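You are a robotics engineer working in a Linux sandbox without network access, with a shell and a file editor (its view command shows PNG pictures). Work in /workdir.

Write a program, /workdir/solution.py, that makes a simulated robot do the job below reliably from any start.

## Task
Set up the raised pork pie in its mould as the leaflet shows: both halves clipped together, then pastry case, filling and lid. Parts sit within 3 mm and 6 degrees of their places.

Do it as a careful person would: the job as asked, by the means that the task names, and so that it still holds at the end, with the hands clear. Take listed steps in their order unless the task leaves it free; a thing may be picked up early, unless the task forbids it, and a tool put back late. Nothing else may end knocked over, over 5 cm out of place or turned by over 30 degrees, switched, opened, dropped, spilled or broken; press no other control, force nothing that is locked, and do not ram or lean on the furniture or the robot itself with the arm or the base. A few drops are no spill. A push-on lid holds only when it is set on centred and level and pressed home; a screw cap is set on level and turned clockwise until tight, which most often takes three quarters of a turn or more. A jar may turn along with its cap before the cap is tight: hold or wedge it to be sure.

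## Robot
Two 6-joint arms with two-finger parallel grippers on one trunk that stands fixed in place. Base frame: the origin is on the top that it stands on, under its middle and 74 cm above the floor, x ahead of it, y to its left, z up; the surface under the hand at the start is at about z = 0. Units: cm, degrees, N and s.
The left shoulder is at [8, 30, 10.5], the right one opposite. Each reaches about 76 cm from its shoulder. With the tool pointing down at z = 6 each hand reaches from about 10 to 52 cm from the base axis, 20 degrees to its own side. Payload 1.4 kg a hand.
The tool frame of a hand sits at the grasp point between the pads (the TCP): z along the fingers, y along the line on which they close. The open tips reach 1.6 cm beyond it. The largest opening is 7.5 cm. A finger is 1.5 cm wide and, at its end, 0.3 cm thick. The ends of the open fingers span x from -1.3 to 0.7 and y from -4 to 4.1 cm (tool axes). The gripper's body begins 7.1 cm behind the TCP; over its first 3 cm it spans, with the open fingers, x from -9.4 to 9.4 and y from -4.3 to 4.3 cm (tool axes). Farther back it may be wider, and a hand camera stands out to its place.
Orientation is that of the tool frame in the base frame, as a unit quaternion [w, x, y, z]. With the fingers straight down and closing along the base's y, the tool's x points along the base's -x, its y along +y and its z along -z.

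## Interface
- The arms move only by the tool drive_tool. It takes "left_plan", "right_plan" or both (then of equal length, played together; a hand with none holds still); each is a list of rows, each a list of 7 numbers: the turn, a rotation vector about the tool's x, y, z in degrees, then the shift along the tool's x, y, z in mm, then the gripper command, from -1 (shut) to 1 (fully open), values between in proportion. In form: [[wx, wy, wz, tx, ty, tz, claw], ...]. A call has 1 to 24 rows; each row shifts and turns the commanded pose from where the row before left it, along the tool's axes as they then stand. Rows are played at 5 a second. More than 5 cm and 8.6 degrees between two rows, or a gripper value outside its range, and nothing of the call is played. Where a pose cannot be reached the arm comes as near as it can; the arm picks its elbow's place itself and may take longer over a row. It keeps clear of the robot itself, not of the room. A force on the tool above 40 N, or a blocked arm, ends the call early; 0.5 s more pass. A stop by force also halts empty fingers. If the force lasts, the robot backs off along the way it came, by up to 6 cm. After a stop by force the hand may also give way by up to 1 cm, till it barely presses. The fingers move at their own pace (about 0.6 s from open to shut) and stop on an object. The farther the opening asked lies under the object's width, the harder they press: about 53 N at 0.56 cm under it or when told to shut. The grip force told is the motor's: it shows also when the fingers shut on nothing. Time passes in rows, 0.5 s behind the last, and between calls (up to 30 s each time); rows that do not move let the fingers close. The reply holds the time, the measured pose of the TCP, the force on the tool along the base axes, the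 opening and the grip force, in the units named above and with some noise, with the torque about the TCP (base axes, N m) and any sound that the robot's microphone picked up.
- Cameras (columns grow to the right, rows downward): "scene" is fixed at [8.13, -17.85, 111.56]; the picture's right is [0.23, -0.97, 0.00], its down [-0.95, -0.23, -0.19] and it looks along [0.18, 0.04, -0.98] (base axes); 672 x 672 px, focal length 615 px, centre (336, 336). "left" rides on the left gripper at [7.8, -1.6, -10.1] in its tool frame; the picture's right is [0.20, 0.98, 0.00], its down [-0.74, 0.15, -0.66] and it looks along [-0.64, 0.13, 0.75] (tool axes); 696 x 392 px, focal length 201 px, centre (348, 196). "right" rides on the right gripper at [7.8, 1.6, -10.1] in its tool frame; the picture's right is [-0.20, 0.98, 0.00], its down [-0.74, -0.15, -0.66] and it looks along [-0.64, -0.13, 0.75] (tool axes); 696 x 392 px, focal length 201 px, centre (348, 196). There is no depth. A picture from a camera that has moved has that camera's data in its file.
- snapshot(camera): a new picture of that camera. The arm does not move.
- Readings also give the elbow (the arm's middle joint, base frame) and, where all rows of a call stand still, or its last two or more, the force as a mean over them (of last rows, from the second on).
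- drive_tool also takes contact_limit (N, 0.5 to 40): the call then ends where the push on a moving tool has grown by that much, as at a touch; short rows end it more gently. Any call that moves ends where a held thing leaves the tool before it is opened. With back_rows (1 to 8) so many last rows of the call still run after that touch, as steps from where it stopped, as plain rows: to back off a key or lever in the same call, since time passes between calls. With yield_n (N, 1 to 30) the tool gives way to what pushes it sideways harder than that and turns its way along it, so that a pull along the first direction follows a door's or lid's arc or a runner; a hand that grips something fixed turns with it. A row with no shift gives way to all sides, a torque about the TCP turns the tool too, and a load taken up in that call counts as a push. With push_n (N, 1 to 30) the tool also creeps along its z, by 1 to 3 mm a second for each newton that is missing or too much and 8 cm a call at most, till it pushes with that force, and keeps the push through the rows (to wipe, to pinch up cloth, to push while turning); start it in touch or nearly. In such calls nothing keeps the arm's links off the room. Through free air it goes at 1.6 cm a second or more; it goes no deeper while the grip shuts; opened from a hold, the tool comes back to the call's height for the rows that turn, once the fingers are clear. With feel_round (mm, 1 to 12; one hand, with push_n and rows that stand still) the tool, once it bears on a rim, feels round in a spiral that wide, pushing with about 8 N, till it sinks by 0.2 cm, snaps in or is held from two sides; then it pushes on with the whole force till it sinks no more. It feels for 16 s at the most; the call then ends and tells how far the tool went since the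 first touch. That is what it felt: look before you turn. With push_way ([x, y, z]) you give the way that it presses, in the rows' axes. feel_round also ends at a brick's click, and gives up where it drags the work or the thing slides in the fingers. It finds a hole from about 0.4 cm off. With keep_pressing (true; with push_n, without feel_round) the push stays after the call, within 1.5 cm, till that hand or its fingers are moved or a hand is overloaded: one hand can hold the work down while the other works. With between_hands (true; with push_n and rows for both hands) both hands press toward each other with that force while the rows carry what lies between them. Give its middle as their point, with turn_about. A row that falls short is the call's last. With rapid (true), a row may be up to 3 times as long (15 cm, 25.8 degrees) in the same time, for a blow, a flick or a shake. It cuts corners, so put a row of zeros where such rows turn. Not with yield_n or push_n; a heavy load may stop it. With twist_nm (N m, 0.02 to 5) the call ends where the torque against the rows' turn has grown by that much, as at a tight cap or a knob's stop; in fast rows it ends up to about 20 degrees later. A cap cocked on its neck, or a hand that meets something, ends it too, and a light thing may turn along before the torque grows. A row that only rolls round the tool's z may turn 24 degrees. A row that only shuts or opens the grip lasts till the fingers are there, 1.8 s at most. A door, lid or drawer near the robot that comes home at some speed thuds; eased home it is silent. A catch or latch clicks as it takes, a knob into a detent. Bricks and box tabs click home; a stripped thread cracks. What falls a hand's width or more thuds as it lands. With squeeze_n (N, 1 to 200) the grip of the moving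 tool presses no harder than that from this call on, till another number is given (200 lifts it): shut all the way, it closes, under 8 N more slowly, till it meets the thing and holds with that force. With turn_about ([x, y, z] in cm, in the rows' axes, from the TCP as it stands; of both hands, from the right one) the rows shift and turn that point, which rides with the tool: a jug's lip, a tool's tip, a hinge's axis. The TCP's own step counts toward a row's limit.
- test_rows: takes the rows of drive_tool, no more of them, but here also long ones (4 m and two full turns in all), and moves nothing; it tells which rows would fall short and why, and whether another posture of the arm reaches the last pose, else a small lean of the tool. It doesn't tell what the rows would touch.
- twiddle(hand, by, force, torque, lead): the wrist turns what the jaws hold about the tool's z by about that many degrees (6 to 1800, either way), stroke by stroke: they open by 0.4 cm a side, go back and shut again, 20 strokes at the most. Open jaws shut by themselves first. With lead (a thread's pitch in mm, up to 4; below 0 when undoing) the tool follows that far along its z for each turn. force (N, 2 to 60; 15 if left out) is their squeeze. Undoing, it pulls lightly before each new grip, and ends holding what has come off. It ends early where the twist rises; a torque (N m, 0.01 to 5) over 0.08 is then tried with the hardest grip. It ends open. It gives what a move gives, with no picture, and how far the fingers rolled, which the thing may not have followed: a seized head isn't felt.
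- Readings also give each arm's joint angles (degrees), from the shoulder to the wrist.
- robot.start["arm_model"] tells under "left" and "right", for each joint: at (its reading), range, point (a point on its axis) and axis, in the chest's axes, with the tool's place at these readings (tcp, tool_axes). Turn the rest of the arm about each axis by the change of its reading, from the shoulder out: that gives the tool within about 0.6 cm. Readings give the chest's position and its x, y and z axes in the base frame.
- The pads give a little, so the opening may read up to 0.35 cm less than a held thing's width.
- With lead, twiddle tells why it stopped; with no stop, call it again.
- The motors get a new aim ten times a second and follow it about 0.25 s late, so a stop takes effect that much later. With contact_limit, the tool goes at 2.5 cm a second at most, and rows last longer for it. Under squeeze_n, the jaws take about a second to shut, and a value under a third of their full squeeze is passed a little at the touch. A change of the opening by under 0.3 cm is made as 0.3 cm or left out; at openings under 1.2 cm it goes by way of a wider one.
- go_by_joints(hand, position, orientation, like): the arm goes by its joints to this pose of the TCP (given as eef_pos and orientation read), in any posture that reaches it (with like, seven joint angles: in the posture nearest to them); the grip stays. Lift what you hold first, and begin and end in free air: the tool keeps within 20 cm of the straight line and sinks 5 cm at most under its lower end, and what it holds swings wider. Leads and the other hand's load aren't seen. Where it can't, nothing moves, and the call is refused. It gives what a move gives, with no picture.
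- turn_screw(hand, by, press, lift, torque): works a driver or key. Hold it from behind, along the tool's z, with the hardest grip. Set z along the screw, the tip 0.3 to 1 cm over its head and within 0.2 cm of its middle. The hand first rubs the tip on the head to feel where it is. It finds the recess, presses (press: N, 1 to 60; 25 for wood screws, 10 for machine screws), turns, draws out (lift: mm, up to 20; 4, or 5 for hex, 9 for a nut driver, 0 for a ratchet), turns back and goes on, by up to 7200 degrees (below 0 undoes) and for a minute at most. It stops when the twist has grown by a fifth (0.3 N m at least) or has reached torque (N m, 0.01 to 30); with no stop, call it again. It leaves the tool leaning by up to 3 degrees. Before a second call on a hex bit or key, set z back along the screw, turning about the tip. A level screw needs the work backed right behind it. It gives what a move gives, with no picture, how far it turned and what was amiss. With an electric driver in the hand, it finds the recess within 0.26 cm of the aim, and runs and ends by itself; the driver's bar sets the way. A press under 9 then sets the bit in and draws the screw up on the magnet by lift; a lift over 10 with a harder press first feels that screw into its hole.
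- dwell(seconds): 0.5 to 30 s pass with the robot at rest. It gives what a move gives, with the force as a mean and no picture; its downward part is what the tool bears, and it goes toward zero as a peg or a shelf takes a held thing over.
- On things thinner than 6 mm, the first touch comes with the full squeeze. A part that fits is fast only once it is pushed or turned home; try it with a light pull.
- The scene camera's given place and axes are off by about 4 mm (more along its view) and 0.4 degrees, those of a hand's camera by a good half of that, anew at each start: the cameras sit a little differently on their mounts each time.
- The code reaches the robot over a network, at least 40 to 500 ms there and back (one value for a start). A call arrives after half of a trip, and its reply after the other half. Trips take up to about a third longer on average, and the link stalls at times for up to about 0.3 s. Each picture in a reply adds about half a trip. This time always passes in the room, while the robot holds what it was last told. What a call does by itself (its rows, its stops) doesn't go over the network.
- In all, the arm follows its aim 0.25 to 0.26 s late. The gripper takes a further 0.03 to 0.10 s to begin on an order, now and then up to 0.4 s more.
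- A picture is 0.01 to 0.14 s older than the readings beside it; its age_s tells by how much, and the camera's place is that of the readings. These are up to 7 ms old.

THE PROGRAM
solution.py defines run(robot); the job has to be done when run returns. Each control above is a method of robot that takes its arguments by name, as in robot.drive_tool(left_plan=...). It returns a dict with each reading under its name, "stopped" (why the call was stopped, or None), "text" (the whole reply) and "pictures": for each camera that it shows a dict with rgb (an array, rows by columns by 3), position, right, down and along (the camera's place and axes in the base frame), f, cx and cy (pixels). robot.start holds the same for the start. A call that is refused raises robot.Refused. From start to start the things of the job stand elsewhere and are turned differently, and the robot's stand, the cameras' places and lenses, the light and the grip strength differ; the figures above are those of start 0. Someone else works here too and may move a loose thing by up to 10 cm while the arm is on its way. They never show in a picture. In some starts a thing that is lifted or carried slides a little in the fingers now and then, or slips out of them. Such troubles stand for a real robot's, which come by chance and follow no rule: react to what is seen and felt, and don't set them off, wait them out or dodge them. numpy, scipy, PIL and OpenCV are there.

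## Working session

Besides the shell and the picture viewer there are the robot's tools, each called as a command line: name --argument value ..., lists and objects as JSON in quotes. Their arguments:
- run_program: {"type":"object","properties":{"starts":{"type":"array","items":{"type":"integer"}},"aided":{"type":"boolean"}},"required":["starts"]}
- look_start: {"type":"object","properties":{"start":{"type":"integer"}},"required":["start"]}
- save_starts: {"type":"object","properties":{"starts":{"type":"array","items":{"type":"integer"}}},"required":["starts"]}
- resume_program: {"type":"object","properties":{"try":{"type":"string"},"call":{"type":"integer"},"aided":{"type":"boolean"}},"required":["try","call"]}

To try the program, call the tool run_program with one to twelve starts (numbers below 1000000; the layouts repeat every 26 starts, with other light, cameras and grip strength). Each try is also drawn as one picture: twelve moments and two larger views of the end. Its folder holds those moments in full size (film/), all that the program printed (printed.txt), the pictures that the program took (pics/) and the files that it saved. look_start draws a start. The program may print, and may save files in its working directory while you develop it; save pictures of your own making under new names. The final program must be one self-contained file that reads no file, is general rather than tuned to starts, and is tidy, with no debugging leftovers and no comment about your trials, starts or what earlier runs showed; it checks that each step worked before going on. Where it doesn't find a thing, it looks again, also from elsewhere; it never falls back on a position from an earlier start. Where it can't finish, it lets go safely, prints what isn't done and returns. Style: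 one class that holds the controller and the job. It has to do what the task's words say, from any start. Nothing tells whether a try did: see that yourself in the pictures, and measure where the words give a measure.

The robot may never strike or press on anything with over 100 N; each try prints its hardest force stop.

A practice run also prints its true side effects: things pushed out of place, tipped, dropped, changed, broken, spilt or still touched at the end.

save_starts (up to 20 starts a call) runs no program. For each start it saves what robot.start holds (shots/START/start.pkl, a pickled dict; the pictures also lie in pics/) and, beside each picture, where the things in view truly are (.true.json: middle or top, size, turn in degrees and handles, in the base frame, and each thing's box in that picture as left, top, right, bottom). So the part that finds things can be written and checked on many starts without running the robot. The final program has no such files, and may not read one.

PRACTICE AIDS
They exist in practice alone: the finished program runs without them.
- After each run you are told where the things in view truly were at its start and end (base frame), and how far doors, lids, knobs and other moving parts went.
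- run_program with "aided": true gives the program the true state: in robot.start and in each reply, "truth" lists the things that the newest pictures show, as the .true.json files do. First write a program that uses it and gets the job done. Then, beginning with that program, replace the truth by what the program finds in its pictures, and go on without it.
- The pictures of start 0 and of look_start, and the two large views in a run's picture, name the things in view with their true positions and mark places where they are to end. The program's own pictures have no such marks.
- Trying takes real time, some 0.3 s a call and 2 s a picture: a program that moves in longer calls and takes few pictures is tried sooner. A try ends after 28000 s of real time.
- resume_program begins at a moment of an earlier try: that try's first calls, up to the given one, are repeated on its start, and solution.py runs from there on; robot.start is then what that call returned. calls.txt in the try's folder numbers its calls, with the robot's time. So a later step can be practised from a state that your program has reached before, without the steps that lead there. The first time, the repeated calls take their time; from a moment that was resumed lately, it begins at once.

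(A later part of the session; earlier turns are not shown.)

```bash
cd /workdir; grep "SETBACK\|take \|inspect\|stock\|HUNT\|SEATED\|DOUBT\|TRUE" runs/053_start188/dev.log | cut -c1-230 | head -70; ls runs/053_start188
```

```text
  3  stock clip off [ 1.  0. -0.] -48 (90, 90) case off [ 0. -0. -0.] 20 (0, 0)
  3  take half left 1.1 [6.64 -0.00 5.28|15.7 -0.0 179.3] TRUE-UP [-38.  18.  94.  61.   8.  54.]
  7  inspect half 0.25 [0.03 0.09 1.80|-0.0 -0.0 177.1] e(-0.1 0.1 0.0 0 0/0)
  7  SEATED half True s0.48 0.15 1.8 [-0.10 -0.04 0.30|0.2 0.0 178.2] TRUE hal(0.16 0.45 0.0 -5/0) hal(-0.07 0.05 0.0 -2/0)
 11  stock clip off [ 1.  0. -0.] -48 (90, 90) case off [ 0. -0. -0.] 20 (0, 0)
 11  take half left 1.1 [-6.64 0.00 5.28|0.0 -10.0 0.0] TRUE-UP [-37.  19.  94.  61.   8.  54.]
 15  inspect half 0.41 [0.43 0.45 1.80|0.0 -0.0 -8.4] e(-0.1 -0.3 -0.0 -2 0/0)
 15  SEATED half False s0.43 0.59 7.4 [0.29 0.33 0.30|-0.0 0.1 -7.4] TRUE hal(0.16 0.45 0.0 -5/0) hal(-0.07 0.05 0.0 -2/0)
 15  take half left 1.1 [-6.64 0.00 5.28|0.0 -10.0 0.0] TRUE-UP [-37.  21.  91.  63.   9.  61.]
 24  inspect half 0.53 [0.19 0.37 1.80|0.0 -0.0 -0.2] e(0.0 0.0 -0.0 -0 0/0)
 24  SEATED half True s0.43 0.18 0.7 [0.07 0.18 0.30|-0.0 0.1 0.7] TRUE hal(0.07 0.15 0.0 1/0) hal(0.03 0.05 0.0 0/0)
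 28  stock clip off [ 1.  0. -0.] -48 (90, 90) case off [ 0. -0. -0.] 20 (0, 0)
 28  take clip left 20.7 [-0.00 1.38 4.92|-61.9 61.9 73.7] aside [-47.   9. 115.  49.   7.  44.]
 32  inspect clip 0.37 [-6.19 -7.66 2.30|126.4 -1.9 126.4] e(0.1 -0.2 -0.0 -56 90/90)
 32  take clip left 20.7 [1.18 0.00 0.61|-137.9 -0.0 -115.7] aside [-48.   9. 115.  49.   7.  43.]
 52  stock clip off [0. 0. 0.] -77 (90, 90) case off [ 0. -0. -0.] 20 (0, 0)
 52  take clip left 3.8 [1.17 0.00 5.02|-0.0 58.0 0.0] aside [ -3.   9. 116.  59.  32.  98.]
 56  inspect clip 0.55 [-21.03 0.14 2.30|121.9 -11.0 121.9] e(0.0 0.3 -0.0 -79 90/90)
 56  take clip left 20.9 [1.18 0.00 4.01|-137.9 -0.0 -115.7] aside [-22.   8. 116.  54.  10.  78.]
 76  stock clip off [0. 0. 0.] 90 (90, 90) case off [ 0. -0. -0.] 20 (0, 0)
 76  take clip left 4.5 [1.17 0.00 5.02|-0.0 58.0 0.0] aside [  2.  10. 115.  62.  31. 104.]
 80  inspect clip 0.59 [-18.14 -0.68 2.30|-8.2 -89.7 -8.2] e(0.0 -0.1 -0.0 76 90/90)
 80  take clip left 4.3 [1.17 0.00 5.02|-0.0 58.0 0.0] aside [  2.  11. 114.  63.  31. 105.]
100  stock case off [ 0. -0. -0.] 20 (0, 0)
100  take clip left 13.6 [-0.48 0.00 5.40|0.0 -20.0 0.0]  [-33. -13. 128.  53.  16.  54.]
104  inspect clip 0.41 [-13.01 -9.42 1.50|0.0 -0.0 2.0] e(0.1 0.0 -0.0 2 0/0)
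104  take clip left 13.6 [-0.48 0.00 5.40|0.0 -20.0 0.0]  [-32. -13. 128.  53.  16.  54.]
111  SETBACK the mould clip has slipped out
117  stock case off [ 0. -0. -0.] 20 (0, 0)
117  take clip right 13.7 [0.48 -0.00 5.40|31.3 -0.0 177.3]  [ 67.  44.  56.  61.  -8. -23.]
121  inspect clip 0.41 [-12.93 -9.35 1.50|-0.0 0.0 -4.6] e(0.1 -0.1 -0.0 -8 0/0)
121  take clip right 13.6 [0.48 -0.00 5.40|31.3 -0.0 177.3]  [ 67.  43.  57.  60.  -6. -18.]
155  inspect clip 0.51 [6.32 -0.02 1.83|0.0 -0.0 -1.7] e(-0.0 0.1 0.0 1 0/0)
155  DOUBT moved half s0.42 [-0.30 0.16 0.30|0.0 0.0 1.4]
155  SEATED clip True s0.41 0.05 0.5 [6.09 -0.02 0.30|-0.0 0.1 -0.5] TRUE hal(0.07 0.05 0.0 0/0) hal(0.03 0.05 0.0 0/0) cli(0.05 0.01 0.0 -1/0)
159  stock case off [ 0. -0. -0.] 20 (0, 0)
159  take half left 1.1 [-6.64 0.00 5.28|0.0 -10.0 0.0] TRUE-UP [-37.  18.  95.  61.   8.  52.]
163  inspect half 0.53 [0.20 0.24 1.82|0.0 -0.1 -1.3] e(0.0 0.0 -0.0 -0 0/0)
163  SEATED half True s0.43 0.09 0.4 [0.03 0.08 0.30|-0.0 -0.0 -0.4] TRUE hal(0.07 0.05 0.0 0/0) hal(0.03 0.05 0.0 0/0) cli(0.05 0.01 0.0 -1/0)
167  stock case off [ 0. -0. -0.] 20 (0, 0)
167  take clip left 10.1 [0.48 -0.00 5.40|31.3 -0.0 177.3]  [ -9.   1. 115.  57.  19.  69.]
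171  inspect clip 0.55 [-19.86 0.42 1.50|-0.0 0.0 -166.2] e(0.2 -0.3 0.0 2 0/0)
171  take clip left 9.7 [0.48 -0.00 5.40|31.3 -0.0 177.3]  [-10.   2. 114.  55.  18.  64.]
207  inspect clip 0.57 [-5.88 0.29 1.81|0.0 -0.0 -178.1] e(0.0 -0.1 -0.0 3 0/0)
207  DOUBT moved clip s0.59 [6.56 0.01 0.30|-0.0 0.0 -0.2]
207  SEATED clip True s0.47 0.19 2.8 [-5.97 0.04 0.30|-0.2 -0.1 -177.2] TRUE hal(0.07 0.05 0.0 0/0) hal(0.03 0.05 0.0 0/0) cli(0.05 0.01 0.0 -1/0) cli(0.05 -0.01 0.0 0/0)
211  stock case off [ 0. -0. -0.] 20 (0, 0)
211  take clip right 1.3 [0.61 -0.00 5.38|15.7 -0.0 179.3] TRUE-UP [ 44.  26.  84.  63.  -7. -45.]
215  inspect clip 0.59 [6.39 -0.08 1.84|0.0 -0.1 -1.7] e(-0.1 -0.0 -0.0 0 0/0)
215  SEATED clip True s0.49 0.13 0.7 [6.23 -0.10 0.30|-0.0 -0.0 -0.7] TRUE hal(0.07 0.05 0.0 0/0) hal(0.03 0.05 0.0 0/0) cli(0.05 0.01 0.0 -1/0) cli(0.05 -0.01 0.0 0/0)
219  stock case off [ 0. -0. -0.] 20 (0, 0)
219  take case left 10.8 [0.47 -0.00 5.78|46.6 -0.0 173.9]  [-36.  45.  55.  58.  21.  43.]
224  inspect case 0.51 [6.21 11.66 1.50|0.0 0.0 167.3] e(-0.0 -0.0 -0.0 -1 0/0)
224  take case left 14.2 [0.42 -0.00 5.66|68.9 -0.0 166.3]  [-30.  47.  56.  61.  42.  66.]
256  inspect case 0.54 [0.21 0.12 2.23|0.2 0.1 -177.2] e(-0.0 0.0 -0.0 -0 0/0)
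256  SEATED case True s0.64 0.08 3.8 [0.07 -0.04 0.70|-0.0 0.0 -176.2] TRUE hal(0.07 0.05 0.0 0/0) hal(0.03 0.05 0.0 0/0) cli(0.05 0.01 0.0 -1/0) cli(0.05 -0.01 0.0 0/0) cas(0.1 0 0.0 4/0)
260  stock
260  take filling right 14.6 [-0.49 0.00 4.20|0.0 -20.0 0.0]  [ 27. -15. 132.  54. -18. -63.]
264  inspect filling 0.47 [21.47 -9.77 1.50|0.0 -0.0 -179.0] e(0.0 0.0 -0.0 1 0/0)
264  take filling right 14.6 [-0.49 0.00 4.20|0.0 -20.0 0.0]  [ 27. -15. 132.  54. -18. -63.]
299  inspect filling 0.64 [0.06 0.27 2.84|-0.2 -0.1 178.5] e(-0.1 0.1 0.0 -1 0/0)
299  PINCH [ 33. -33.] [-0.15 0.15 1.30|-0.0 0.0 179.4] [0.04 0.03 0.69|-0.0 0.0 -176.3] TRUE hal(0.07 0.15 0.0 1/0) hal(0.03 0.05 0.0 0/0) cli(0.05 0.11 0.0 1/0) cli(0.05 -0.01 0.0 1/0) cas(0 0.2 0.0 1/0) fil(-0.1 0.2 0.1 0/0)
313  inspect filling 0.74 [-0.13 0.14 2.74|0.1 -1.2 -175.3] e(-0.1 0.1 -0.1 -2 1/0)
313  PINCH [ 33. -33.] [-0.24 0.07 1.20|-0.1 -1.2 -174.4] [-0.04 0.10 0.69|0.0 0.0 -177.5] TRUE hal(-0.03 0.15 0.0 1/0) hal(0.03 -0.05 0.0 1/0) cli(0.05 0.11 0.0 1/0) cli(0.05 -0.01 0.0 1/0) cas(-0.2 0.2 0.0 3/0) fil(-0.1 0.2 0.1 
330  inspect filling 0.76 [0.04 0.18 2.85|0.0 -0.0 -173.2] e(0.0 -0.0 0.0 -1 0/0)
330  PINCH [ 33. -33.] [-0.10 0.10 1.30|-0.2 -0.0 -172.2] [-0.20 0.16 0.69|0.0 0.0 -176.4] TRUE hal(-0.03 0.15 0.0 1/0) hal(0.03 -0.05 0.0 1/0) cli(0.05 0.11 0.0 1/0) cli(0.05 -0.01 0.0 1/0) cas(-0.1 0.1 0.0 4/0) fil(-0.1 0.1 0.1 
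345  inspect filling 0.75 [0.28 0.18 2.86|0.0 -0.0 -170.0] e(0.0 0.0 0.0 -1 0/0)
345  SEATED filling True s0.45 0.19 10.9 [0.15 0.11 1.30|-0.2 0.0 -169.1] TRUE hal(0.07 0.25 0.0 2/0) hal(0.13 0.05 0.0 2/0) cli(0.14 0.41 0.0 2/0) cli(0.05 -0.11 0.0 2/0) cas(0.2 0.1 0.0 10/0) fil(0.2 0.1 0.1 12/0)
349  stock
349  take lid right 12.4 [0.25 -0.43 3.20|20.9 -12.1 118.6]  [ 25.   0. 120.  39.  -2.  -5.]
calls.pkl
calls.txt
dev.log
film
film.png
ov
pics
printed.txt
solution.py
states.pkl
```

View /workdir/runs/053_start188/film.png

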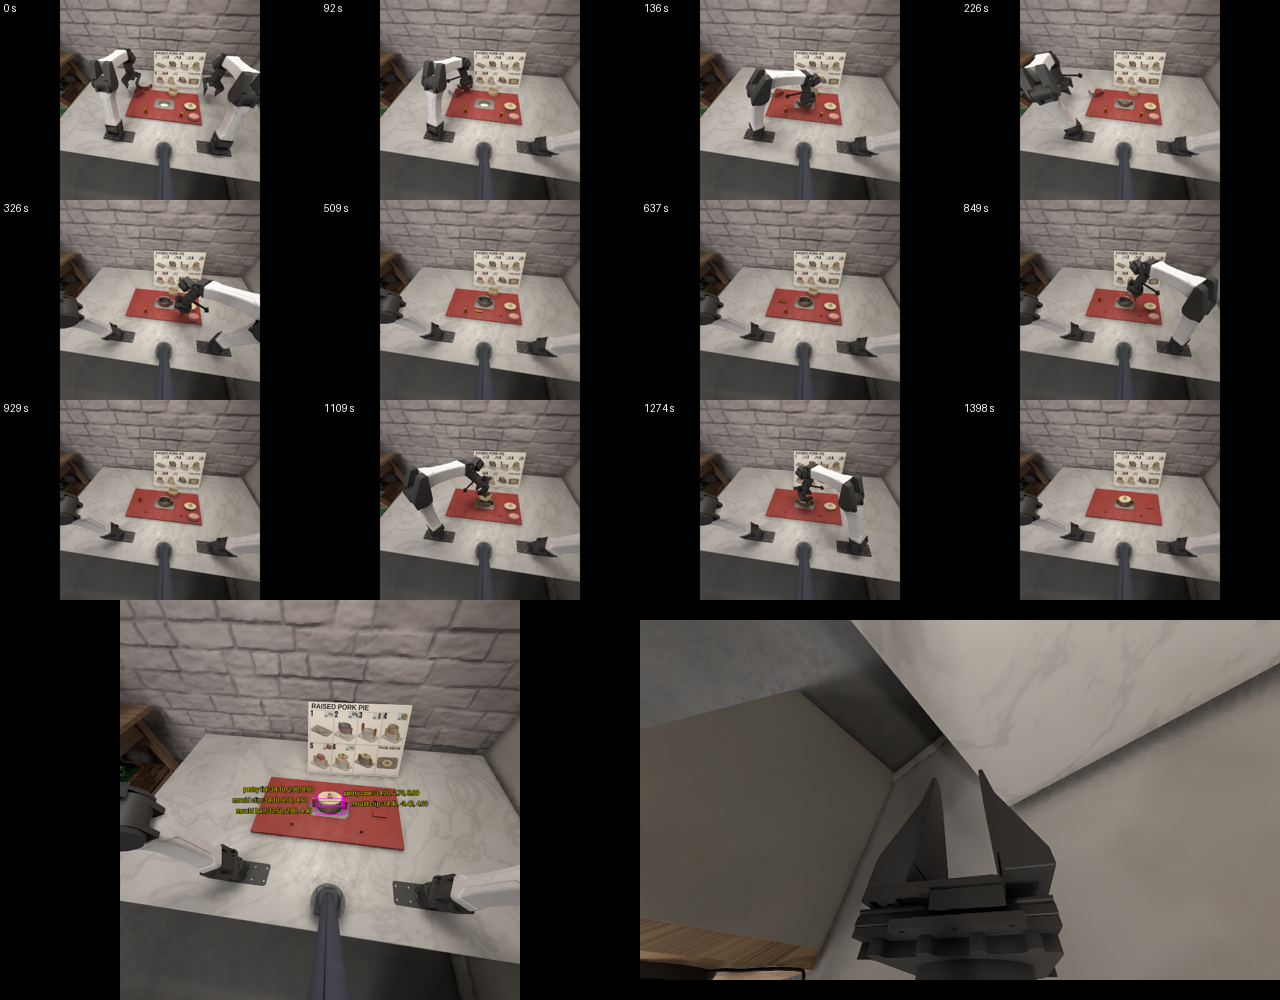

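```bash
cd /workdir; awk '$1>=296 && $1<=349' runs/053_start188/dev.log | cut -c1-330; grep -n "def " src/g_job.py
```

```text
296  look r fix 0.03 brd 0.87 held 0.57 at [0.01 -0.06 3.80|0.3 -2.2 -179.5] e(-0.0 -0.0 0.0 0 1/2) Fz-0.9 base 0.65/0.5[0.23 0.12 -1.0] base 0.65/0.5[0.23 0.12 -1.0] half 0.33/0.4[-0.00 -0.07 177.5] half 0.56/0.3[0.11 0.15 -2.5] case 0.57/0.4[0.04 0.03 -176.3]
297  fingers 5.74 -> 5.76 0.1 N
298   glide r 1 [35.  2. 14.] miss [0.09 0.03 0.42]
299  look r fix 0.08 brd 0.86 base 0.68/0.4[0.21 0.12 -0.8] e(0.0 -0.1 -0.1 0 0/0)
299  inspect filling 0.64 [0.06 0.27 2.84|-0.2 -0.1 178.5] e(-0.1 0.1 0.0 -1 0/0)
299  PINCH [ 33. -33.] [-0.15 0.15 1.30|-0.0 0.0 179.4] [0.04 0.03 0.69|-0.0 0.0 -176.3] TRUE hal(0.07 0.15 0.0 1/0) hal(0.03 0.05 0.0 0/0) cli(0.05 0.11 0.0 1/0) cli(0.05 -0.01 0.0 1/0) cas(0 0.2 0.0 1/0) fil(-0.1 0.2 0.1 0/0)
300  fingers 7.5 -> 7.46 0.1 N
302   glide r 1 [35.  2. 10.] miss [ 0.02 -0.09  0.07]
303  look r fix 0.10 brd 0.85 base 0.72/0.5[0.19 0.06 -1.0] base 0.72/0.5[0.19 0.06 -1.0] half 0.31/0.2[-0.02 -0.06 177.4] half 0.31/0.6[0.10 0.16 -2.3] case 0.53/0.7[-0.02 0.08 -176.6] e(-0.1 0.0 -0.0 2 0/0)
304   nudge J2 0.00(+0.18) J3 0.00(-0.34) J4 0.00(+0.49) J5 -0.76(-0.27) J6 0.00(-0.34)
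305  look r fix 0.05 brd 0.85 base 0.73/0.5[0.18 0.07 -1.1] base 0.73/0.5[0.18 0.07 -1.1] half 0.31/0.2[-0.03 -0.05 177.5] half 0.33/0.6[0.11 0.16 -2.3] case 0.55/0.7[-0.03 0.09 -176.9] e(-0.1 0.0 -0.0 2 0/0)
306   glide r 1 [35.  2.  9.] miss [-0.05  0.    0.07]
307  look r fix 0.15 brd 0.86 base 0.72/0.5[0.14 0.06 -1.1] base 0.72/0.5[0.14 0.06 -1.1] half 0.43/0.2[-0.03 -0.03 177.6] half 0.38/0.6[0.17 0.18 -1.8] case 0.53/0.7[-0.04 0.09 -177.2] e(-0.1 0.0 -0.0 2 0/0)
308   nudge J2 0.09(-0.11) J3 0.00(+0.44) J4 0.00(-0.55) J5 -0.44(+0.04)
309  look r fix 0.06 brd 0.85 base 0.70/0.5[0.14 0.07 -1.1] base 0.70/0.5[0.14 0.07 -1.1] half 0.42/0.2[-0.02 -0.02 177.7] half 0.40/0.6[0.20 0.18 -1.6] case 0.53/0.7[-0.04 0.10 -177.5] e(-0.1 0.0 -0.0 2 0/0)
310  fingers 0 -> 6.04 4.0 N
311  fingers 7.5 -> 7.5 0.0 N
312   glide r 1 [35.  3. 13.] miss [0.13 0.04 0.06]
313  look r fix 0.07 brd 0.85 base 0.74/0.4[0.11 0.07 -1.0] e(-0.0 -0.0 -0.1 0 0/0)
313  inspect filling 0.74 [-0.13 0.14 2.74|0.1 -1.2 -175.3] e(-0.1 0.1 -0.1 -2 1/0)
313  PINCH [ 33. -33.] [-0.24 0.07 1.20|-0.1 -1.2 -174.4] [-0.04 0.10 0.69|0.0 0.0 -177.5] TRUE hal(-0.03 0.15 0.0 1/0) hal(0.03 -0.05 0.0 1/0) cli(0.05 0.11 0.0 1/0) cli(0.05 -0.01 0.0 1/0) cas(-0.2 0.2 0.0 3/0) fil(-0.1 0.2 0.1 8/0)
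314  fingers 7.5 -> 7.5 0.0 N
315   glide r 1 [35.  3. 10.] miss [-0.02 -0.08 -0.64]
316  look r fix 0.15 brd 0.85 base 0.73/0.5[0.18 0.08 -1.1] base 0.73/0.5[0.18 0.08 -1.1] half 0.41/0.2[-0.04 -0.02 177.5] half 0.44/0.6[0.15 0.16 -1.9] case 0.46/0.7[-0.12 0.15 -177.4] e(-0.1 -0.1 -0.0 -0 0/0)
317   glide r 1 [35.  2. 10.] miss [0.16 0.02 0.01]
318  look r fix 0.04 brd 0.84 base 0.71/0.5[0.17 0.07 -1.1] base 0.71/0.5[0.17 0.07 -1.1] half 0.42/0.2[-0.03 -0.02 177.4] half 0.47/0.5[0.13 0.16 -2.2] case 0.60/0.7[-0.16 0.16 -177.1] e(-0.0 -0.0 -0.0 -0 0/0)
319   glide r 1 [35.  2.  9.] miss [ 0.02 -0.24 -0.05]
320  look r fix 0.09 brd 0.85 base 0.72/0.5[0.19 0.09 -1.1] base 0.72/0.5[0.19 0.09 -1.1] half 0.43/0.2[-0.04 -0.04 177.4] half 0.47/0.5[0.13 0.17 -2.0] case 0.59/0.7[-0.19 0.17 -176.8] e(-0.0 -0.0 -0.0 0 0/0)
321   nudge J3 0.00(-0.26) J4 -0.29(+0.04) J5 -0.29(+0.18)
322   nudge J3 0.21(-0.26) J4 0.00(+0.20)
323   nudge J2 0.18(-0.16) J3 0.00(-0.23)
324  look r fix 0.07 brd 0.84 base 0.70/0.5[0.17 0.08 -1.1] base 0.70/0.5[0.17 0.08 -1.1] half 0.41/0.2[-0.05 -0.03 177.4] half 0.45/0.6[0.11 0.17 -2.2] case 0.56/0.7[-0.19 0.16 -176.6] e(-0.0 -0.0 -0.0 0 0/0)
325   nudge J2 0.00(+0.24) J3 0.40(-0.29)
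326  look r fix 0.04 brd 0.84 base 0.71/0.5[0.18 0.09 -1.1] base 0.71/0.5[0.18 0.09 -1.1] half 0.37/0.2[-0.04 -0.04 177.4] half 0.45/0.6[0.11 0.17 -2.2] case 0.57/0.7[-0.20 0.16 -176.4] e(-0.0 -0.0 -0.0 1 0/0)
327  fingers 0 -> 6.03 3.4 N
328  fingers 7.5 -> 7.5 0.0 N
329   glide r 1 [35.  2. 13.] miss [ 0.15 -0.1   0.34]
330  look r fix 0.20 brd 0.84 base 0.75/0.4[0.15 0.08 -0.9] e(-0.0 -0.0 -0.1 0 0/0)
330  inspect filling 0.76 [0.04 0.18 2.85|0.0 -0.0 -173.2] e(0.0 -0.0 0.0 -1 0/0)
330  PINCH [ 33. -33.] [-0.10 0.10 1.30|-0.2 -0.0 -172.2] [-0.20 0.16 0.69|0.0 0.0 -176.4] TRUE hal(-0.03 0.15 0.0 1/0) hal(0.03 -0.05 0.0 1/0) cli(0.05 0.11 0.0 1/0) cli(0.05 -0.01 0.0 1/0) cas(-0.1 0.1 0.0 4/0) fil(-0.1 0.1 0.1 9/0)
331  fingers 7.5 -> 7.5 0.1 N
332   glide r 1 [35.  2. 10.] miss [-0.06 -0.22 -0.43]
333  look r fix 0.03 brd 0.85 base 0.72/0.5[0.14 0.10 -1.1] base 0.72/0.5[0.14 0.10 -1.1] half 0.44/0.2[-0.04 -0.03 177.5] half 0.40/0.5[0.11 0.18 -2.1] case 0.56/0.7[-0.14 0.11 -176.5] e(0.0 0.0 -0.0 -0 0/0)
334   glide r 1 [35.  2. 10.] miss [0.22 0.14 0.43]
335  look r fix 0.04 brd 0.85 base 0.71/0.5[0.12 0.08 -1.0] base 0.71/0.5[0.12 0.08 -1.0] half 0.37/0.2[-0.04 -0.03 177.5] half 0.42/0.6[0.12 0.17 -2.3] case 0.61/0.7[-0.13 0.09 -176.3] e(-0.0 0.0 -0.0 -0 0/0)
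336   nudge J3 0.73(+0.03) J4 0.00(-0.22)
337  look r fix 0.06 brd 0.86 base 0.74/0.5[0.12 0.07 -1.0] base 0.74/0.5[0.12 0.07 -1.0] half 0.39/0.2[-0.04 -0.01 177.6] half 0.43/0.6[0.12 0.17 -2.5] case 0.60/0.7[-0.12 0.09 -176.2] e(-0.0 0.0 -0.0 -0 0/0)
338   glide r 1 [35.  2.  9.] miss [ 0.06  0.02 -0.08]
339  look r fix 0.07 brd 0.86 base 0.72/0.5[0.13 0.08 -1.1] base 0.72/0.5[0.13 0.08 -1.1] half 0.40/0.2[-0.04 -0.01 177.6] half 0.39/0.6[0.12 0.18 -2.4] case 0.60/0.7[-0.13 0.07 -176.0] e(-0.0 0.0 -0.0 -0 0/0)
340   nudge J2 -0.10(+0.01) J3 0.00(-0.17) J5 -0.28(-0.01)
341  look r fix 0.03 brd 0.85 base 0.72/0.5[0.13 0.08 -1.0] base 0.72/0.5[0.13 0.08 -1.0] half 0.42/0.2[-0.03 -0.01 177.6] half 0.39/0.6[0.11 0.18 -2.4] case 0.57/0.7[-0.13 0.08 -175.9] e(-0.0 0.0 -0.0 0 0/0)
342  fingers 0 -> 5.79 5.8 N
343  fingers 7.5 -> 7.48 0.1 N
344   glide r 1 [35.  3. 13.] miss [0.05 0.06 0.36]
345  look r fix 0.03 brd 0.85 base 0.76/0.4[0.13 0.08 -0.9] e(-0.0 -0.0 -0.0 0 0/0)
345  inspect filling 0.75 [0.28 0.18 2.86|0.0 -0.0 -170.0] e(0.0 0.0 0.0 -1 0/0)
345   unmoved clip s0.49 [-5.97 0.04 0.30|-0.2 -0.1 -177.2]
345   unmoved clip s0.41 [6.23 0.31 0.30|0.0 -0.0 1.2]
345  SEATED filling True s0.45 0.19 10.9 [0.15 0.11 1.30|-0.2 0.0 -169.1] TRUE hal(0.07 0.25 0.0 2/0) hal(0.13 0.05 0.0 2/0) cli(0.14 0.41 0.0 2/0) cli(0.05 -0.11 0.0 2/0) cas(0.2 0.1 0.0 10/0) fil(0.2 0.1 0.1 12/0)
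348   glide r 3 [ -5. -54.  16.] miss [ 0.29 -0.1  -0.07]
349  stock
349  take lid right 12.4 [0.25 -0.43 3.20|20.9 -12.1 118.6]  [ 25.   0. 120.  39.  -2.  -5.]
3:    def approach(self, part):
28:    def pick(self, part, take):
45:    def close_on(self, hand, part, grip):
57:    def let_go(self, hand, extra=1.2):
68:    def line_up(self, hand, goal, tolerance, away=UP):
83:    def height_over(self, hand, goal):
87:    def put_aside(self, hand):
110:    def slide_in(self, hand, tool):
131:    def lower_in(self, hand, tool):
155:    def drop_of(hand):
162:    def held_place(self, hand, x=0.0, z=0.0):
167:    def trim(self, hand):
183:    def seat(self, hand, planned):
187:        def tool(x=0.0, y=0.0, z=0.0):
191:        def above():
207:    def true_up(self, part, take):
211:        def goal():
222:    def centre_filling(self, hand, part, view):
234:    def pinch_rim(self, hand, turns):
239:        def goal(turn, height=1.9):
259:    def draw_off(self, hand, part):
264:    def leave_in_place(self, hand):
286:    def check_unmoved(self, view, part):
295:    def is_seated(self, part):
304:    def get_bearings(self):
312:    def survey(self):
317:    def hunches(self, part):
326:    def hunt(self, part):
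346:    def to_do(self):
349:    def next_part(self):
354:    def empty_hands(self):
359:    def step(self):
381:    def fit_in(self, take):
392:    def back_off(self):
402:    def set_down(self):
414:    def attempt(self, action):
425:    def insist(self, action):
428:    def run(self):
443:def run(robot):
```

```bash
cd /workdir; sed -n 1,450p src/g_job.py
```

```text
    # ------------------------------------------------------------ handling

    def approach(self, part):
        """Brings a hand over a part, and gives the take; or finds the part in place after all."""
        take = self.choose_take(part)
        for looks in range(4):
            (hand, hover), before = self.lookout(part, take), part.pose
            self.park(self.other(hand))
            hand.opening = WIDEST
            self.travel(hand, hover)
            self.inspect(hand, part)
            if self.is_seated(part):
                return None
            if looks < 2 or np.dot(apart(before, part.pose), (1, 0.1)) > 1:
                take = self.choose_take(part)
            if not take and self.is_down(part):
                part.placed = True
                return None
            if not take:
                self.give_up_on(part, 'cannot be reached')
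            gap, angle = apart(hover, self.lookout(part, take)[1])
            if take.hand is hand and gap < 3.5 and angle < 35:
                hand.opening = take.grip.opening
                self.tried_grips.append(take.grip)
                return take
        raise Setback(f'the {part.kind.name} keeps moving')

    def pick(self, part, take):
        """Takes a part and lifts it."""
        hand = take.hand
        for height in (3, 0):
            self.move_to(hand, self.backed_off(part.pose @ take.on_part, height), pace=1.2)
            before = part.pose
            self.look(hand, self.on_its_own(part))
            if part.support < SURE or apart(before, part.pose)[0] > 1:
                raise Setback(f'the {part.kind.name} is not where it was')
        self.settle(hand, part.pose @ take.on_part, (0.2, 0.2))
        self.look(hand, self.on_its_own(part))
        if apart(hand.pose, part.pose @ take.on_part)[0] > 0.9:
            raise Setback('the hand cannot be lined up')
        self.close_on(hand, part, take.grip)
        self.move_to(hand, self.backed_off(hand.pose, 3), pace=0.8)
        self.look(hand)

    def close_on(self, hand, part, grip):
        """Shuts the fingers, which centre the part between them, and checks their width."""
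        sort = part.kind
        off = inv(hand.pose) @ part.pose @ grip.pose
        self.set_fingers(hand, 0, rows=8, squeeze_n=sort.squeeze)
        if not 0.68 * grip.width < hand.width < grip.width + 0.45:
            raise Setback(f'the fingers missed the {sort.name}')
        hand.part, hand.grip, hand.mesh, hand.support = part, grip, sort.mesh, 0
        hand.sunk = hand.bumped = part.put_in = False
        hand.hold = hand.grasp = (frame(off[:3, 3] * (1, 0, 1), rotvec(off) * (0, 1, 0))
                                  @ inv(grip.pose))

    def let_go(self, hand, extra=1.2):
        """Opens the fingers a little round the part; higher up, if a rim is in their way."""
        self.leave_hand(hand)
        opening = min(max(hand.width, hand.grip.width) + extra, WIDEST)
        self.set_fingers(hand, opening, rows=3)
        for _ in range(3):
            if hand.width < opening - 0.35:
                self.set_fingers(hand, hand.width - 0.4, rows=3)
                self.dip(hand, -0.6)
                self.set_fingers(hand, opening, rows=3)

    def line_up(self, hand, goal, tolerance, away=UP):
        """Steers the tool to the pose that `goal` gives, looking after each move.

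        If the joints will not come to rest just there, it settles for less and less.
        """
        for leniency in (1, 1, 1, 1, 1, 1.5, 2, 2.5, 3, 4):
            if norm(self.misses(hand, hand.pose, goal(), tolerance)).max() < leniency:
                return
            if norm(self.misses(hand, hand.pose, goal(), (0.5, 0.5))).max() > 1:
                self.glide(hand, goal(), pace=0.8)
            else:
                self.settle(hand, goal(), tolerance, away)
            self.watch_mould(hand)
        raise Setback('the hand cannot be lined up')

    def height_over(self, hand, goal):
        """How far the held part's foot is above where it would be with the tool at the goal."""
        return (self.key_points(hand, hand.pose) - self.key_points(hand, goal))[:4, 2].mean()

    def put_aside(self, hand):
        """Stands the held part on the board, to be taken in another way, or else puts it back."""
        part = hand.part
        release = self.good_stopover(part, hand, hand.grip, hand.hold)
        if release is None:
            release = part.pose
        self.travel(hand, within_reach(hand.arm, shift(z=2.5) @ release @ inv(hand.hold)))
        self.look(hand)
        self.move_to(hand, shift(z=0.7) @ release @ inv(hand.hold), pace=0.6)
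        self.look(hand)
        points = apply(hand.pose @ hand.hold, part.kind.points)
        by_its_ends = abs(hand.pose[2, 1]) > 0.6
        gap = 0.15 if by_its_ends else 0.3 if part.kind is FILLING else -0.05
        self.dip(hand, (points[:, 2] - self.ground(points)).min() - gap)
        if by_its_ends:
            self.let_go(hand, 0.7)
            self.move_to(hand, self.drawn_back(hand.pose), pace=0.4)
        else:
            self.let_go(hand)
        landing = levelled(part.pose, 0) if tilt(part.pose) < 45 else part.pose
        part.pose = self.at_rest(part.kind, landing)
        self.glide(hand, within_reach(hand.arm, shift(z=3.5) @ hand.pose), pace=1)

    def slide_in(self, hand, tool):
        """Feels for the plate beside a half's place, then swings the half in by the wrist."""
        outward = (tool() @ hand.hold)[:3, 1]
        for gap in (0.8, 1.4):
            self.line_up(hand, lambda: self.short_of(hand, tool(z=0.6), -gap * outward, WRIST),
                         (0.25, 0.15), outward + UP)
            floor = self.feel_down(hand, tool(), (0.25, 0.45))
            self.dip(hand, -0.2)
            if floor < 0.3:  # any higher, it has met the boss
                break
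            self.watch_mould(hand)
        for press in (0.05, 0.15, 0.25):
            goal = tool(y=-press - 0.1 * len(self.placed(HALF)), z=floor + 0.2)
            self.nudge(hand, self.best_turn(hand, goal, (0.1, 0.5), [WRIST]), outward, free=False)
            self.watch_mould(hand)
            on_seat = inv(tool() @ hand.hold) @ hand.pose @ hand.hold
            flanges = apply(on_seat, [(6, 0, 0), (-6, 0, 0)])
            if flanges[:, 1].max() < 0.13 and abs(flanges[:, 0].mean()) < 0.2:
                break
        self.dip(hand, max(0.15, self.height_over(hand, tool(z=floor)) + 0.1), run_up=0)

    def lower_in(self, hand, tool):
        """Finds the mouth of the held part's place with a short dip, then takes it down."""
        sort = hand.part.kind
        out, probe = 0.25 * (sort is CLIP), sort.mouth - 0.6
        for x, y in ((0, 0), (0, 0), (0, 0.1), (0, -0.1), (0.12, 0), (-0.12, 0)):
            self.line_up(hand, lambda: self.short_of(hand, tool(out + x, y, sort.mouth), -0.6 * UP,
                                                     SHOULDER), (sort.leeway, 0.2))
            self.feel_down(hand, tool(z=probe), (0, 0.3))
            hand.bumped = True
            self.watch_mould(hand)
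            if self.height_over(hand, tool(z=probe)) < 0.3:
                break
            self.dip(hand, -0.7)
            self.watch_mould(hand)
        else:
            raise Setback(f'the {sort.name} does not go in')
        hand.sunk, drop = True, self.drop_of(hand)
        for height in np.linspace(probe, drop, 1 + max(1, round((probe - drop) / 1.8)))[1:]:
            self.glide(hand, tool(out, 0, height), pace=0.4, free=False)
            self.watch_mould(hand)
            if self.height_over(hand, tool(z=height)) > 0.5:
                raise Setback(f'the {sort.name} sticks on its way down')

    @staticmethod
    def drop_of(hand):
        """How high over its place the held part is trimmed: the fingers stay out of any rim."""
        sort = hand.part.kind
        if sort not in (CASE, FILLING):
            return sort.drop
        return sort.mouth + 0.4 - apply(inv(hand.hold), FINGERTIPS)[:, 2].min()

    def held_place(self, hand, x=0.0, z=0.0):
        """The tool's pose with the held part so far from the leaflet's place for it."""
        place = self.place_near(hand.part.kind, hand.pose @ hand.hold)
        return place @ shift(x, 0, z) @ inv(hand.hold)

    def trim(self, hand):
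        """Steers a part that is all but down by the wrist alone, which shoves nothing far.

        A clip is pushed a little too far inward, so that the flanges stop it.
        """
        for _ in range(5):
            goal = self.held_place(hand, -0.08 * (hand.part.kind is CLIP), self.drop_of(hand))
            if self.height_over(hand, goal) < -0.2:
                self.dip(hand, self.height_over(hand, goal))
            elif norm(self.misses(hand, hand.pose, goal, (0.11, 9))).max() > 1:
                turn = self.best_turn(hand, goal, (0.1, 1), [WRIST])
                self.nudge(hand, turn, away=None, free=False, run_up=0)
            else:
                return
            self.watch_mould(hand)

    def seat(self, hand, planned):
        """Carries the held part to its place."""
        part, sort = hand.part, hand.part.kind

        def tool(x=0.0, y=0.0, z=0.0):
            seat = min(self.seats(part), key=lambda seat: apart(seat, planned)[1])
            return seat @ shift(x, y, z) @ inv(hand.hold)

        def above():
            pose = tool(y=1.1, z=6.4) if sort is HALF else tool(z=sort.mouth + 1.5)
            return within_reach(hand.arm, pose)

        self.travel(hand, above())
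        self.watch_mould(hand, anew=True)
        if self.base.support < SURE:
            self.survey()
            self.travel(hand, above())
            self.watch_mould(hand, anew=True)
        self.line_up(hand, above, (0.4, 0.5) if sort is HALF else (1, 1))
        if sort is HALF:
            self.slide_in(hand, tool)
        else:
            self.lower_in(hand, tool)

    def true_up(self, part, take):
        """Shuts the fingers just where a part belongs, which pushes it there from close by."""
        hand = take.hand

        def goal():
            return self.place_near(part.kind, part.pose) @ take.on_part

        for height in (3, 0):
            self.move_to(hand, self.backed_off(goal(), height), pace=1)
            self.watch_mould(hand)
        self.line_up(hand, goal, (0.1, 0.25))
        self.close_on(hand, part, take.grip)
        hand.sunk = True
        self.watch_mould(hand)

    def centre_filling(self, hand, part, view):
        """Pinches the case along the way that it or the filling is off; gives the last picture."""
        for _ in range(3):
            middles = [one.pose[:3, 3] for one in [part, *self.placed(CASE)]]
            x, y = max(apply(inv(self.base.pose), middles)[:, :2], key=norm)
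            if math.hypot(x, y) < 0.18 or not self.is_down(part):
                break
            turn = np.clip((90 - math.degrees(math.atan2(x, y))) % 180 - 90, -33, 33)
            self.pinch_rim(hand, (turn, -turn))
            view = self.draw_off(hand, part)
        return view

    def pinch_rim(self, hand, turns):
        """Shuts the fingers on the case's rim, askew by the first of the turns that is in reach.

        This centres the case between them, and its soft wall centres the filling.
        """
        def goal(turn, height=1.9):
            place = self.place_near(FILLING, hand.pose @ inv(hand.grip.pose))
            return place @ frame(height * UP, turn * UP) @ hand.grip.pose

        obstacles = self.obstacles(hand, self.placed(CASE))
        turn = next((turn for turn in turns if slack(hand.arm, goal(turn)) > 4
                     and self.has_room(hand, goal(turn), WIDEST, obstacles, 0.1)), 0)
        self.set_fingers(hand, WIDEST, rows=3)
        for height, tolerance in ((3.2, (0.18, 0.5)), (1.9, (0.13, 0.13))):
            self.glide(hand, goal(turn, height), pace=0.8)
            self.watch_mould(hand)
            self.line_up(hand, lambda: goal(turn, height), tolerance)
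        for _ in range(2):
            self.set_fingers(hand, 0, rows=8, squeeze_n=4)
            on_the_halves = hand.width > 6.3 + abs(turn) / 50
            self.set_fingers(hand, WIDEST, rows=3)
            if not on_the_halves:
                return
            self.dip(hand, -0.25)

    def draw_off(self, hand, part):
        """Lifts the empty hand off a part, and looks at it."""
        self.move_to(hand, self.backed_off(hand.pose, 4), pace=1)
        return self.inspect(hand, part)

    def leave_in_place(self, hand):
        """Lets go of a part that is in its place, and checks it and the parts before it."""
        part, sort = hand.part, hand.part.kind
        if sort is not HALF:
            self.trim(hand)
        if sort in (CLIP, LID):
            self.dip(hand, max(0.1, self.height_over(hand, self.held_place(hand)) + 0.05), run_up=0)
        self.let_go(hand)
        if sort is LID:  # its soft chimney may have sat nearer to one finger; both now centre it
            for opening in (hand.grip.width + 0.05, hand.opening):
                self.set_fingers(hand, opening, rows=5)
        part.pose, part.put_in = levelled(part.pose, self.place_near(sort, part.pose)[2, 3]), True
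        view = self.draw_off(hand, part)
        if sort is FILLING:
            view = self.centre_filling(hand, part, view)
        for other in self.unlocked(HALF, CLIP):
            self.check_unmoved(view, other)
        if not self.is_seated(part):
            print('The {} is {:.1f} cm and {:.0f} degrees off its place.'.format(
                sort.name, *self.misfit(part)))
            part.doubts += 1

    def check_unmoved(self, view, part):
        """Has a placed part looked at again if it seems to have been pushed away."""
        self.focus(view, [part])
        found = self.seated_fit(view, part)
        if found.support > 0.35 and found.shown > 0.3:
            part.pose = found.pose
            if not self.is_near_place(part, (0.35 + 0.1 * part.doubts, 6)):
                part.placed, part.doubts = False, part.doubts + 1

    def is_seated(self, part):
        """Counts a part as placed if it is near enough; each correction makes it more lenient."""
        leniency = 1 + 0.25 * max(0, part.doubts - 1)
        if self.is_near_place(part, leniency * np.array(part.kind.tolerance)):
            part.placed, self.tried_grips = True, []
        return part.placed

    # ------------------------------------------------------------ the steps

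    def get_bearings(self):
        """Finds the board roughly, to move the arms clear of it, and then again in full view."""
        view = self.scene_view(anew=True)
        for hand in self.hands:
            self.choose_berth(hand, view)
            self.park(hand)
        self.scene_view(anew=True)

    def survey(self):
        for hand in self.hands:
            self.park(hand)
        self.take_stock(self.scene_view())

    def hunches(self, part):
        """Where to look first for a part that is missing after it left the hand."""
        if part.left_at is None:
            return []
        poses = self.seats(part) if part.put_in or part.kind in FOODS else []
        fallen = self.at_rest(part.kind, levelled(part.left_at, 0))
        poses.insert(len(poses) if self.is_over_base(fallen, 6) else 0, fallen)
        return [pose for pose in poses if not self.is_mirage(part.kind, pose)]

    def hunt(self, part):
        """Looks for a missing part with the arms elsewhere: from above, and from the hands.

        A hand is rolled a quarter turn, so that its wide picture takes in the arm's own foot.
        """
        for hand, bearing in itertools.product(self.hands, (50, 0, -50)):
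            self.park(self.other(hand))
            self.travel(hand, self.beside_foot(hand, bearing) @ spin(z=90))
            self.take_stock(self.scene_view())
            if part.pose is None:
                found = self.search(self.look(hand), part, hand.pose[:3, 3], 25)
                part.pose = found.pose if found and found.rating >= 0.4 else None
            if part.pose is not None:
                return
        self.mirages.clear()
        if part is not self.base and part.put_in:
            print(f'The {part.kind.name} was let go in its place, and shows nowhere else.')
            part.pose, part.placed, part.doubts = self.seats(part)[0], True, 2
        raise Setback(f'the {part.kind.name} is not in sight')

    def to_do(self):
        return [part for part in self.parts if not part.placed]

    def next_part(self):
        """The first part that is not in place, or its twin while that one gives trouble."""
        twins = [part for part in self.to_do() if part.kind is self.to_do()[0].kind]
        return min(twins, key=lambda part: part.tries // 4)

    def empty_hands(self):
        for hand in self.hands:
            if hand.part:
                self.put_aside(hand)

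    def step(self):
        """Takes the next part to its place, or to where it can be taken there from."""
        self.empty_hands()
        self.survey()
        if not self.to_do():
            return
        part = self.next_part()
        if self.base.pose is None:
            self.hunt(self.base)
        if part.pose is None:
            part.pose = next(iter(self.hunches(part)), None)
        if part.pose is None:
            self.hunt(part)
        take = self.approach(part)
        if take and take.truing:
            self.true_up(part, take)
            self.leave_in_place(take.hand)
        elif take:
            self.pick(part, take)
            if take.seat is not None:
                self.fit_in(take)

    def fit_in(self, take):
        """Seats the held part. A mishap may shift halves that are not yet held by both clips."""
        try:
            self.seat(take.hand, take.seat)
        except Setback:
            if self.is_over_base(take.hand.pose, 10):
                for half in self.unlocked(HALF):
                    half.placed = False
            raise
        self.leave_in_place(take.hand)

    def back_off(self):
        """Lifts the hands clear after a setback."""
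        for hand in self.hands:
            if not hand.part and hand.opening == 0:
                self.set_fingers(hand, hand.width + 1.2)
            if hand.pose[2, 3] < 14:
                way = UP if abs(hand.pose[2, 1]) > 0.6 else self.way_out(hand.pose)
                self.move_to(hand, frame((6 if hand.part else 4) * way) @ hand.pose, pace=0.8)
            hand.sunk = False

    def set_down(self):
        """Lowers what is still held straight down, as far as there is room, and lets it go."""
        for hand in self.hands:
            if hand.part:
                obstacles, goal = self.obstacles(hand), hand.pose
                while min(self.load_clearance(hand.mesh, goal @ hand.hold, obstacles),
                          self.clearance(hand, goal, hand.width + 1.2, obstacles)) > 0.4:
                    goal = shift(z=-0.2) @ goal
                self.move_to(hand, goal, pace=0.8)
                self.let_go(hand)
        self.back_off()

    def attempt(self, action):
        """Does something; after a setback, backs off and gives False."""
        try:
            action()
            return True
        except (Setback, np.linalg.LinAlgError) as setback:
            print(f'Setback: {setback}.')
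            if action != self.back_off:
                self.attempt(self.back_off)
            return False

    def insist(self, action):
        return any(self.attempt(action) for _ in range(3))

    def run(self):
        self.insist(self.get_bearings)
        while self.board is not None and self.to_do() and self.next_part().tries < 20:
            self.next_part().tries += 1
            self.attempt(self.step)
            if not self.to_do():
                self.insist(self.survey)
        if self.board is not None and self.to_do():
            if not self.insist(self.empty_hands):
                self.insist(self.set_down)
            self.insist(self.survey)
        left = ', '.join(part.kind.name for part in self.to_do())
        print(f'Not in place: {left}.' if left else 'The pie is set up.')


def run(robot):
    PieMaker(robot).run()
```

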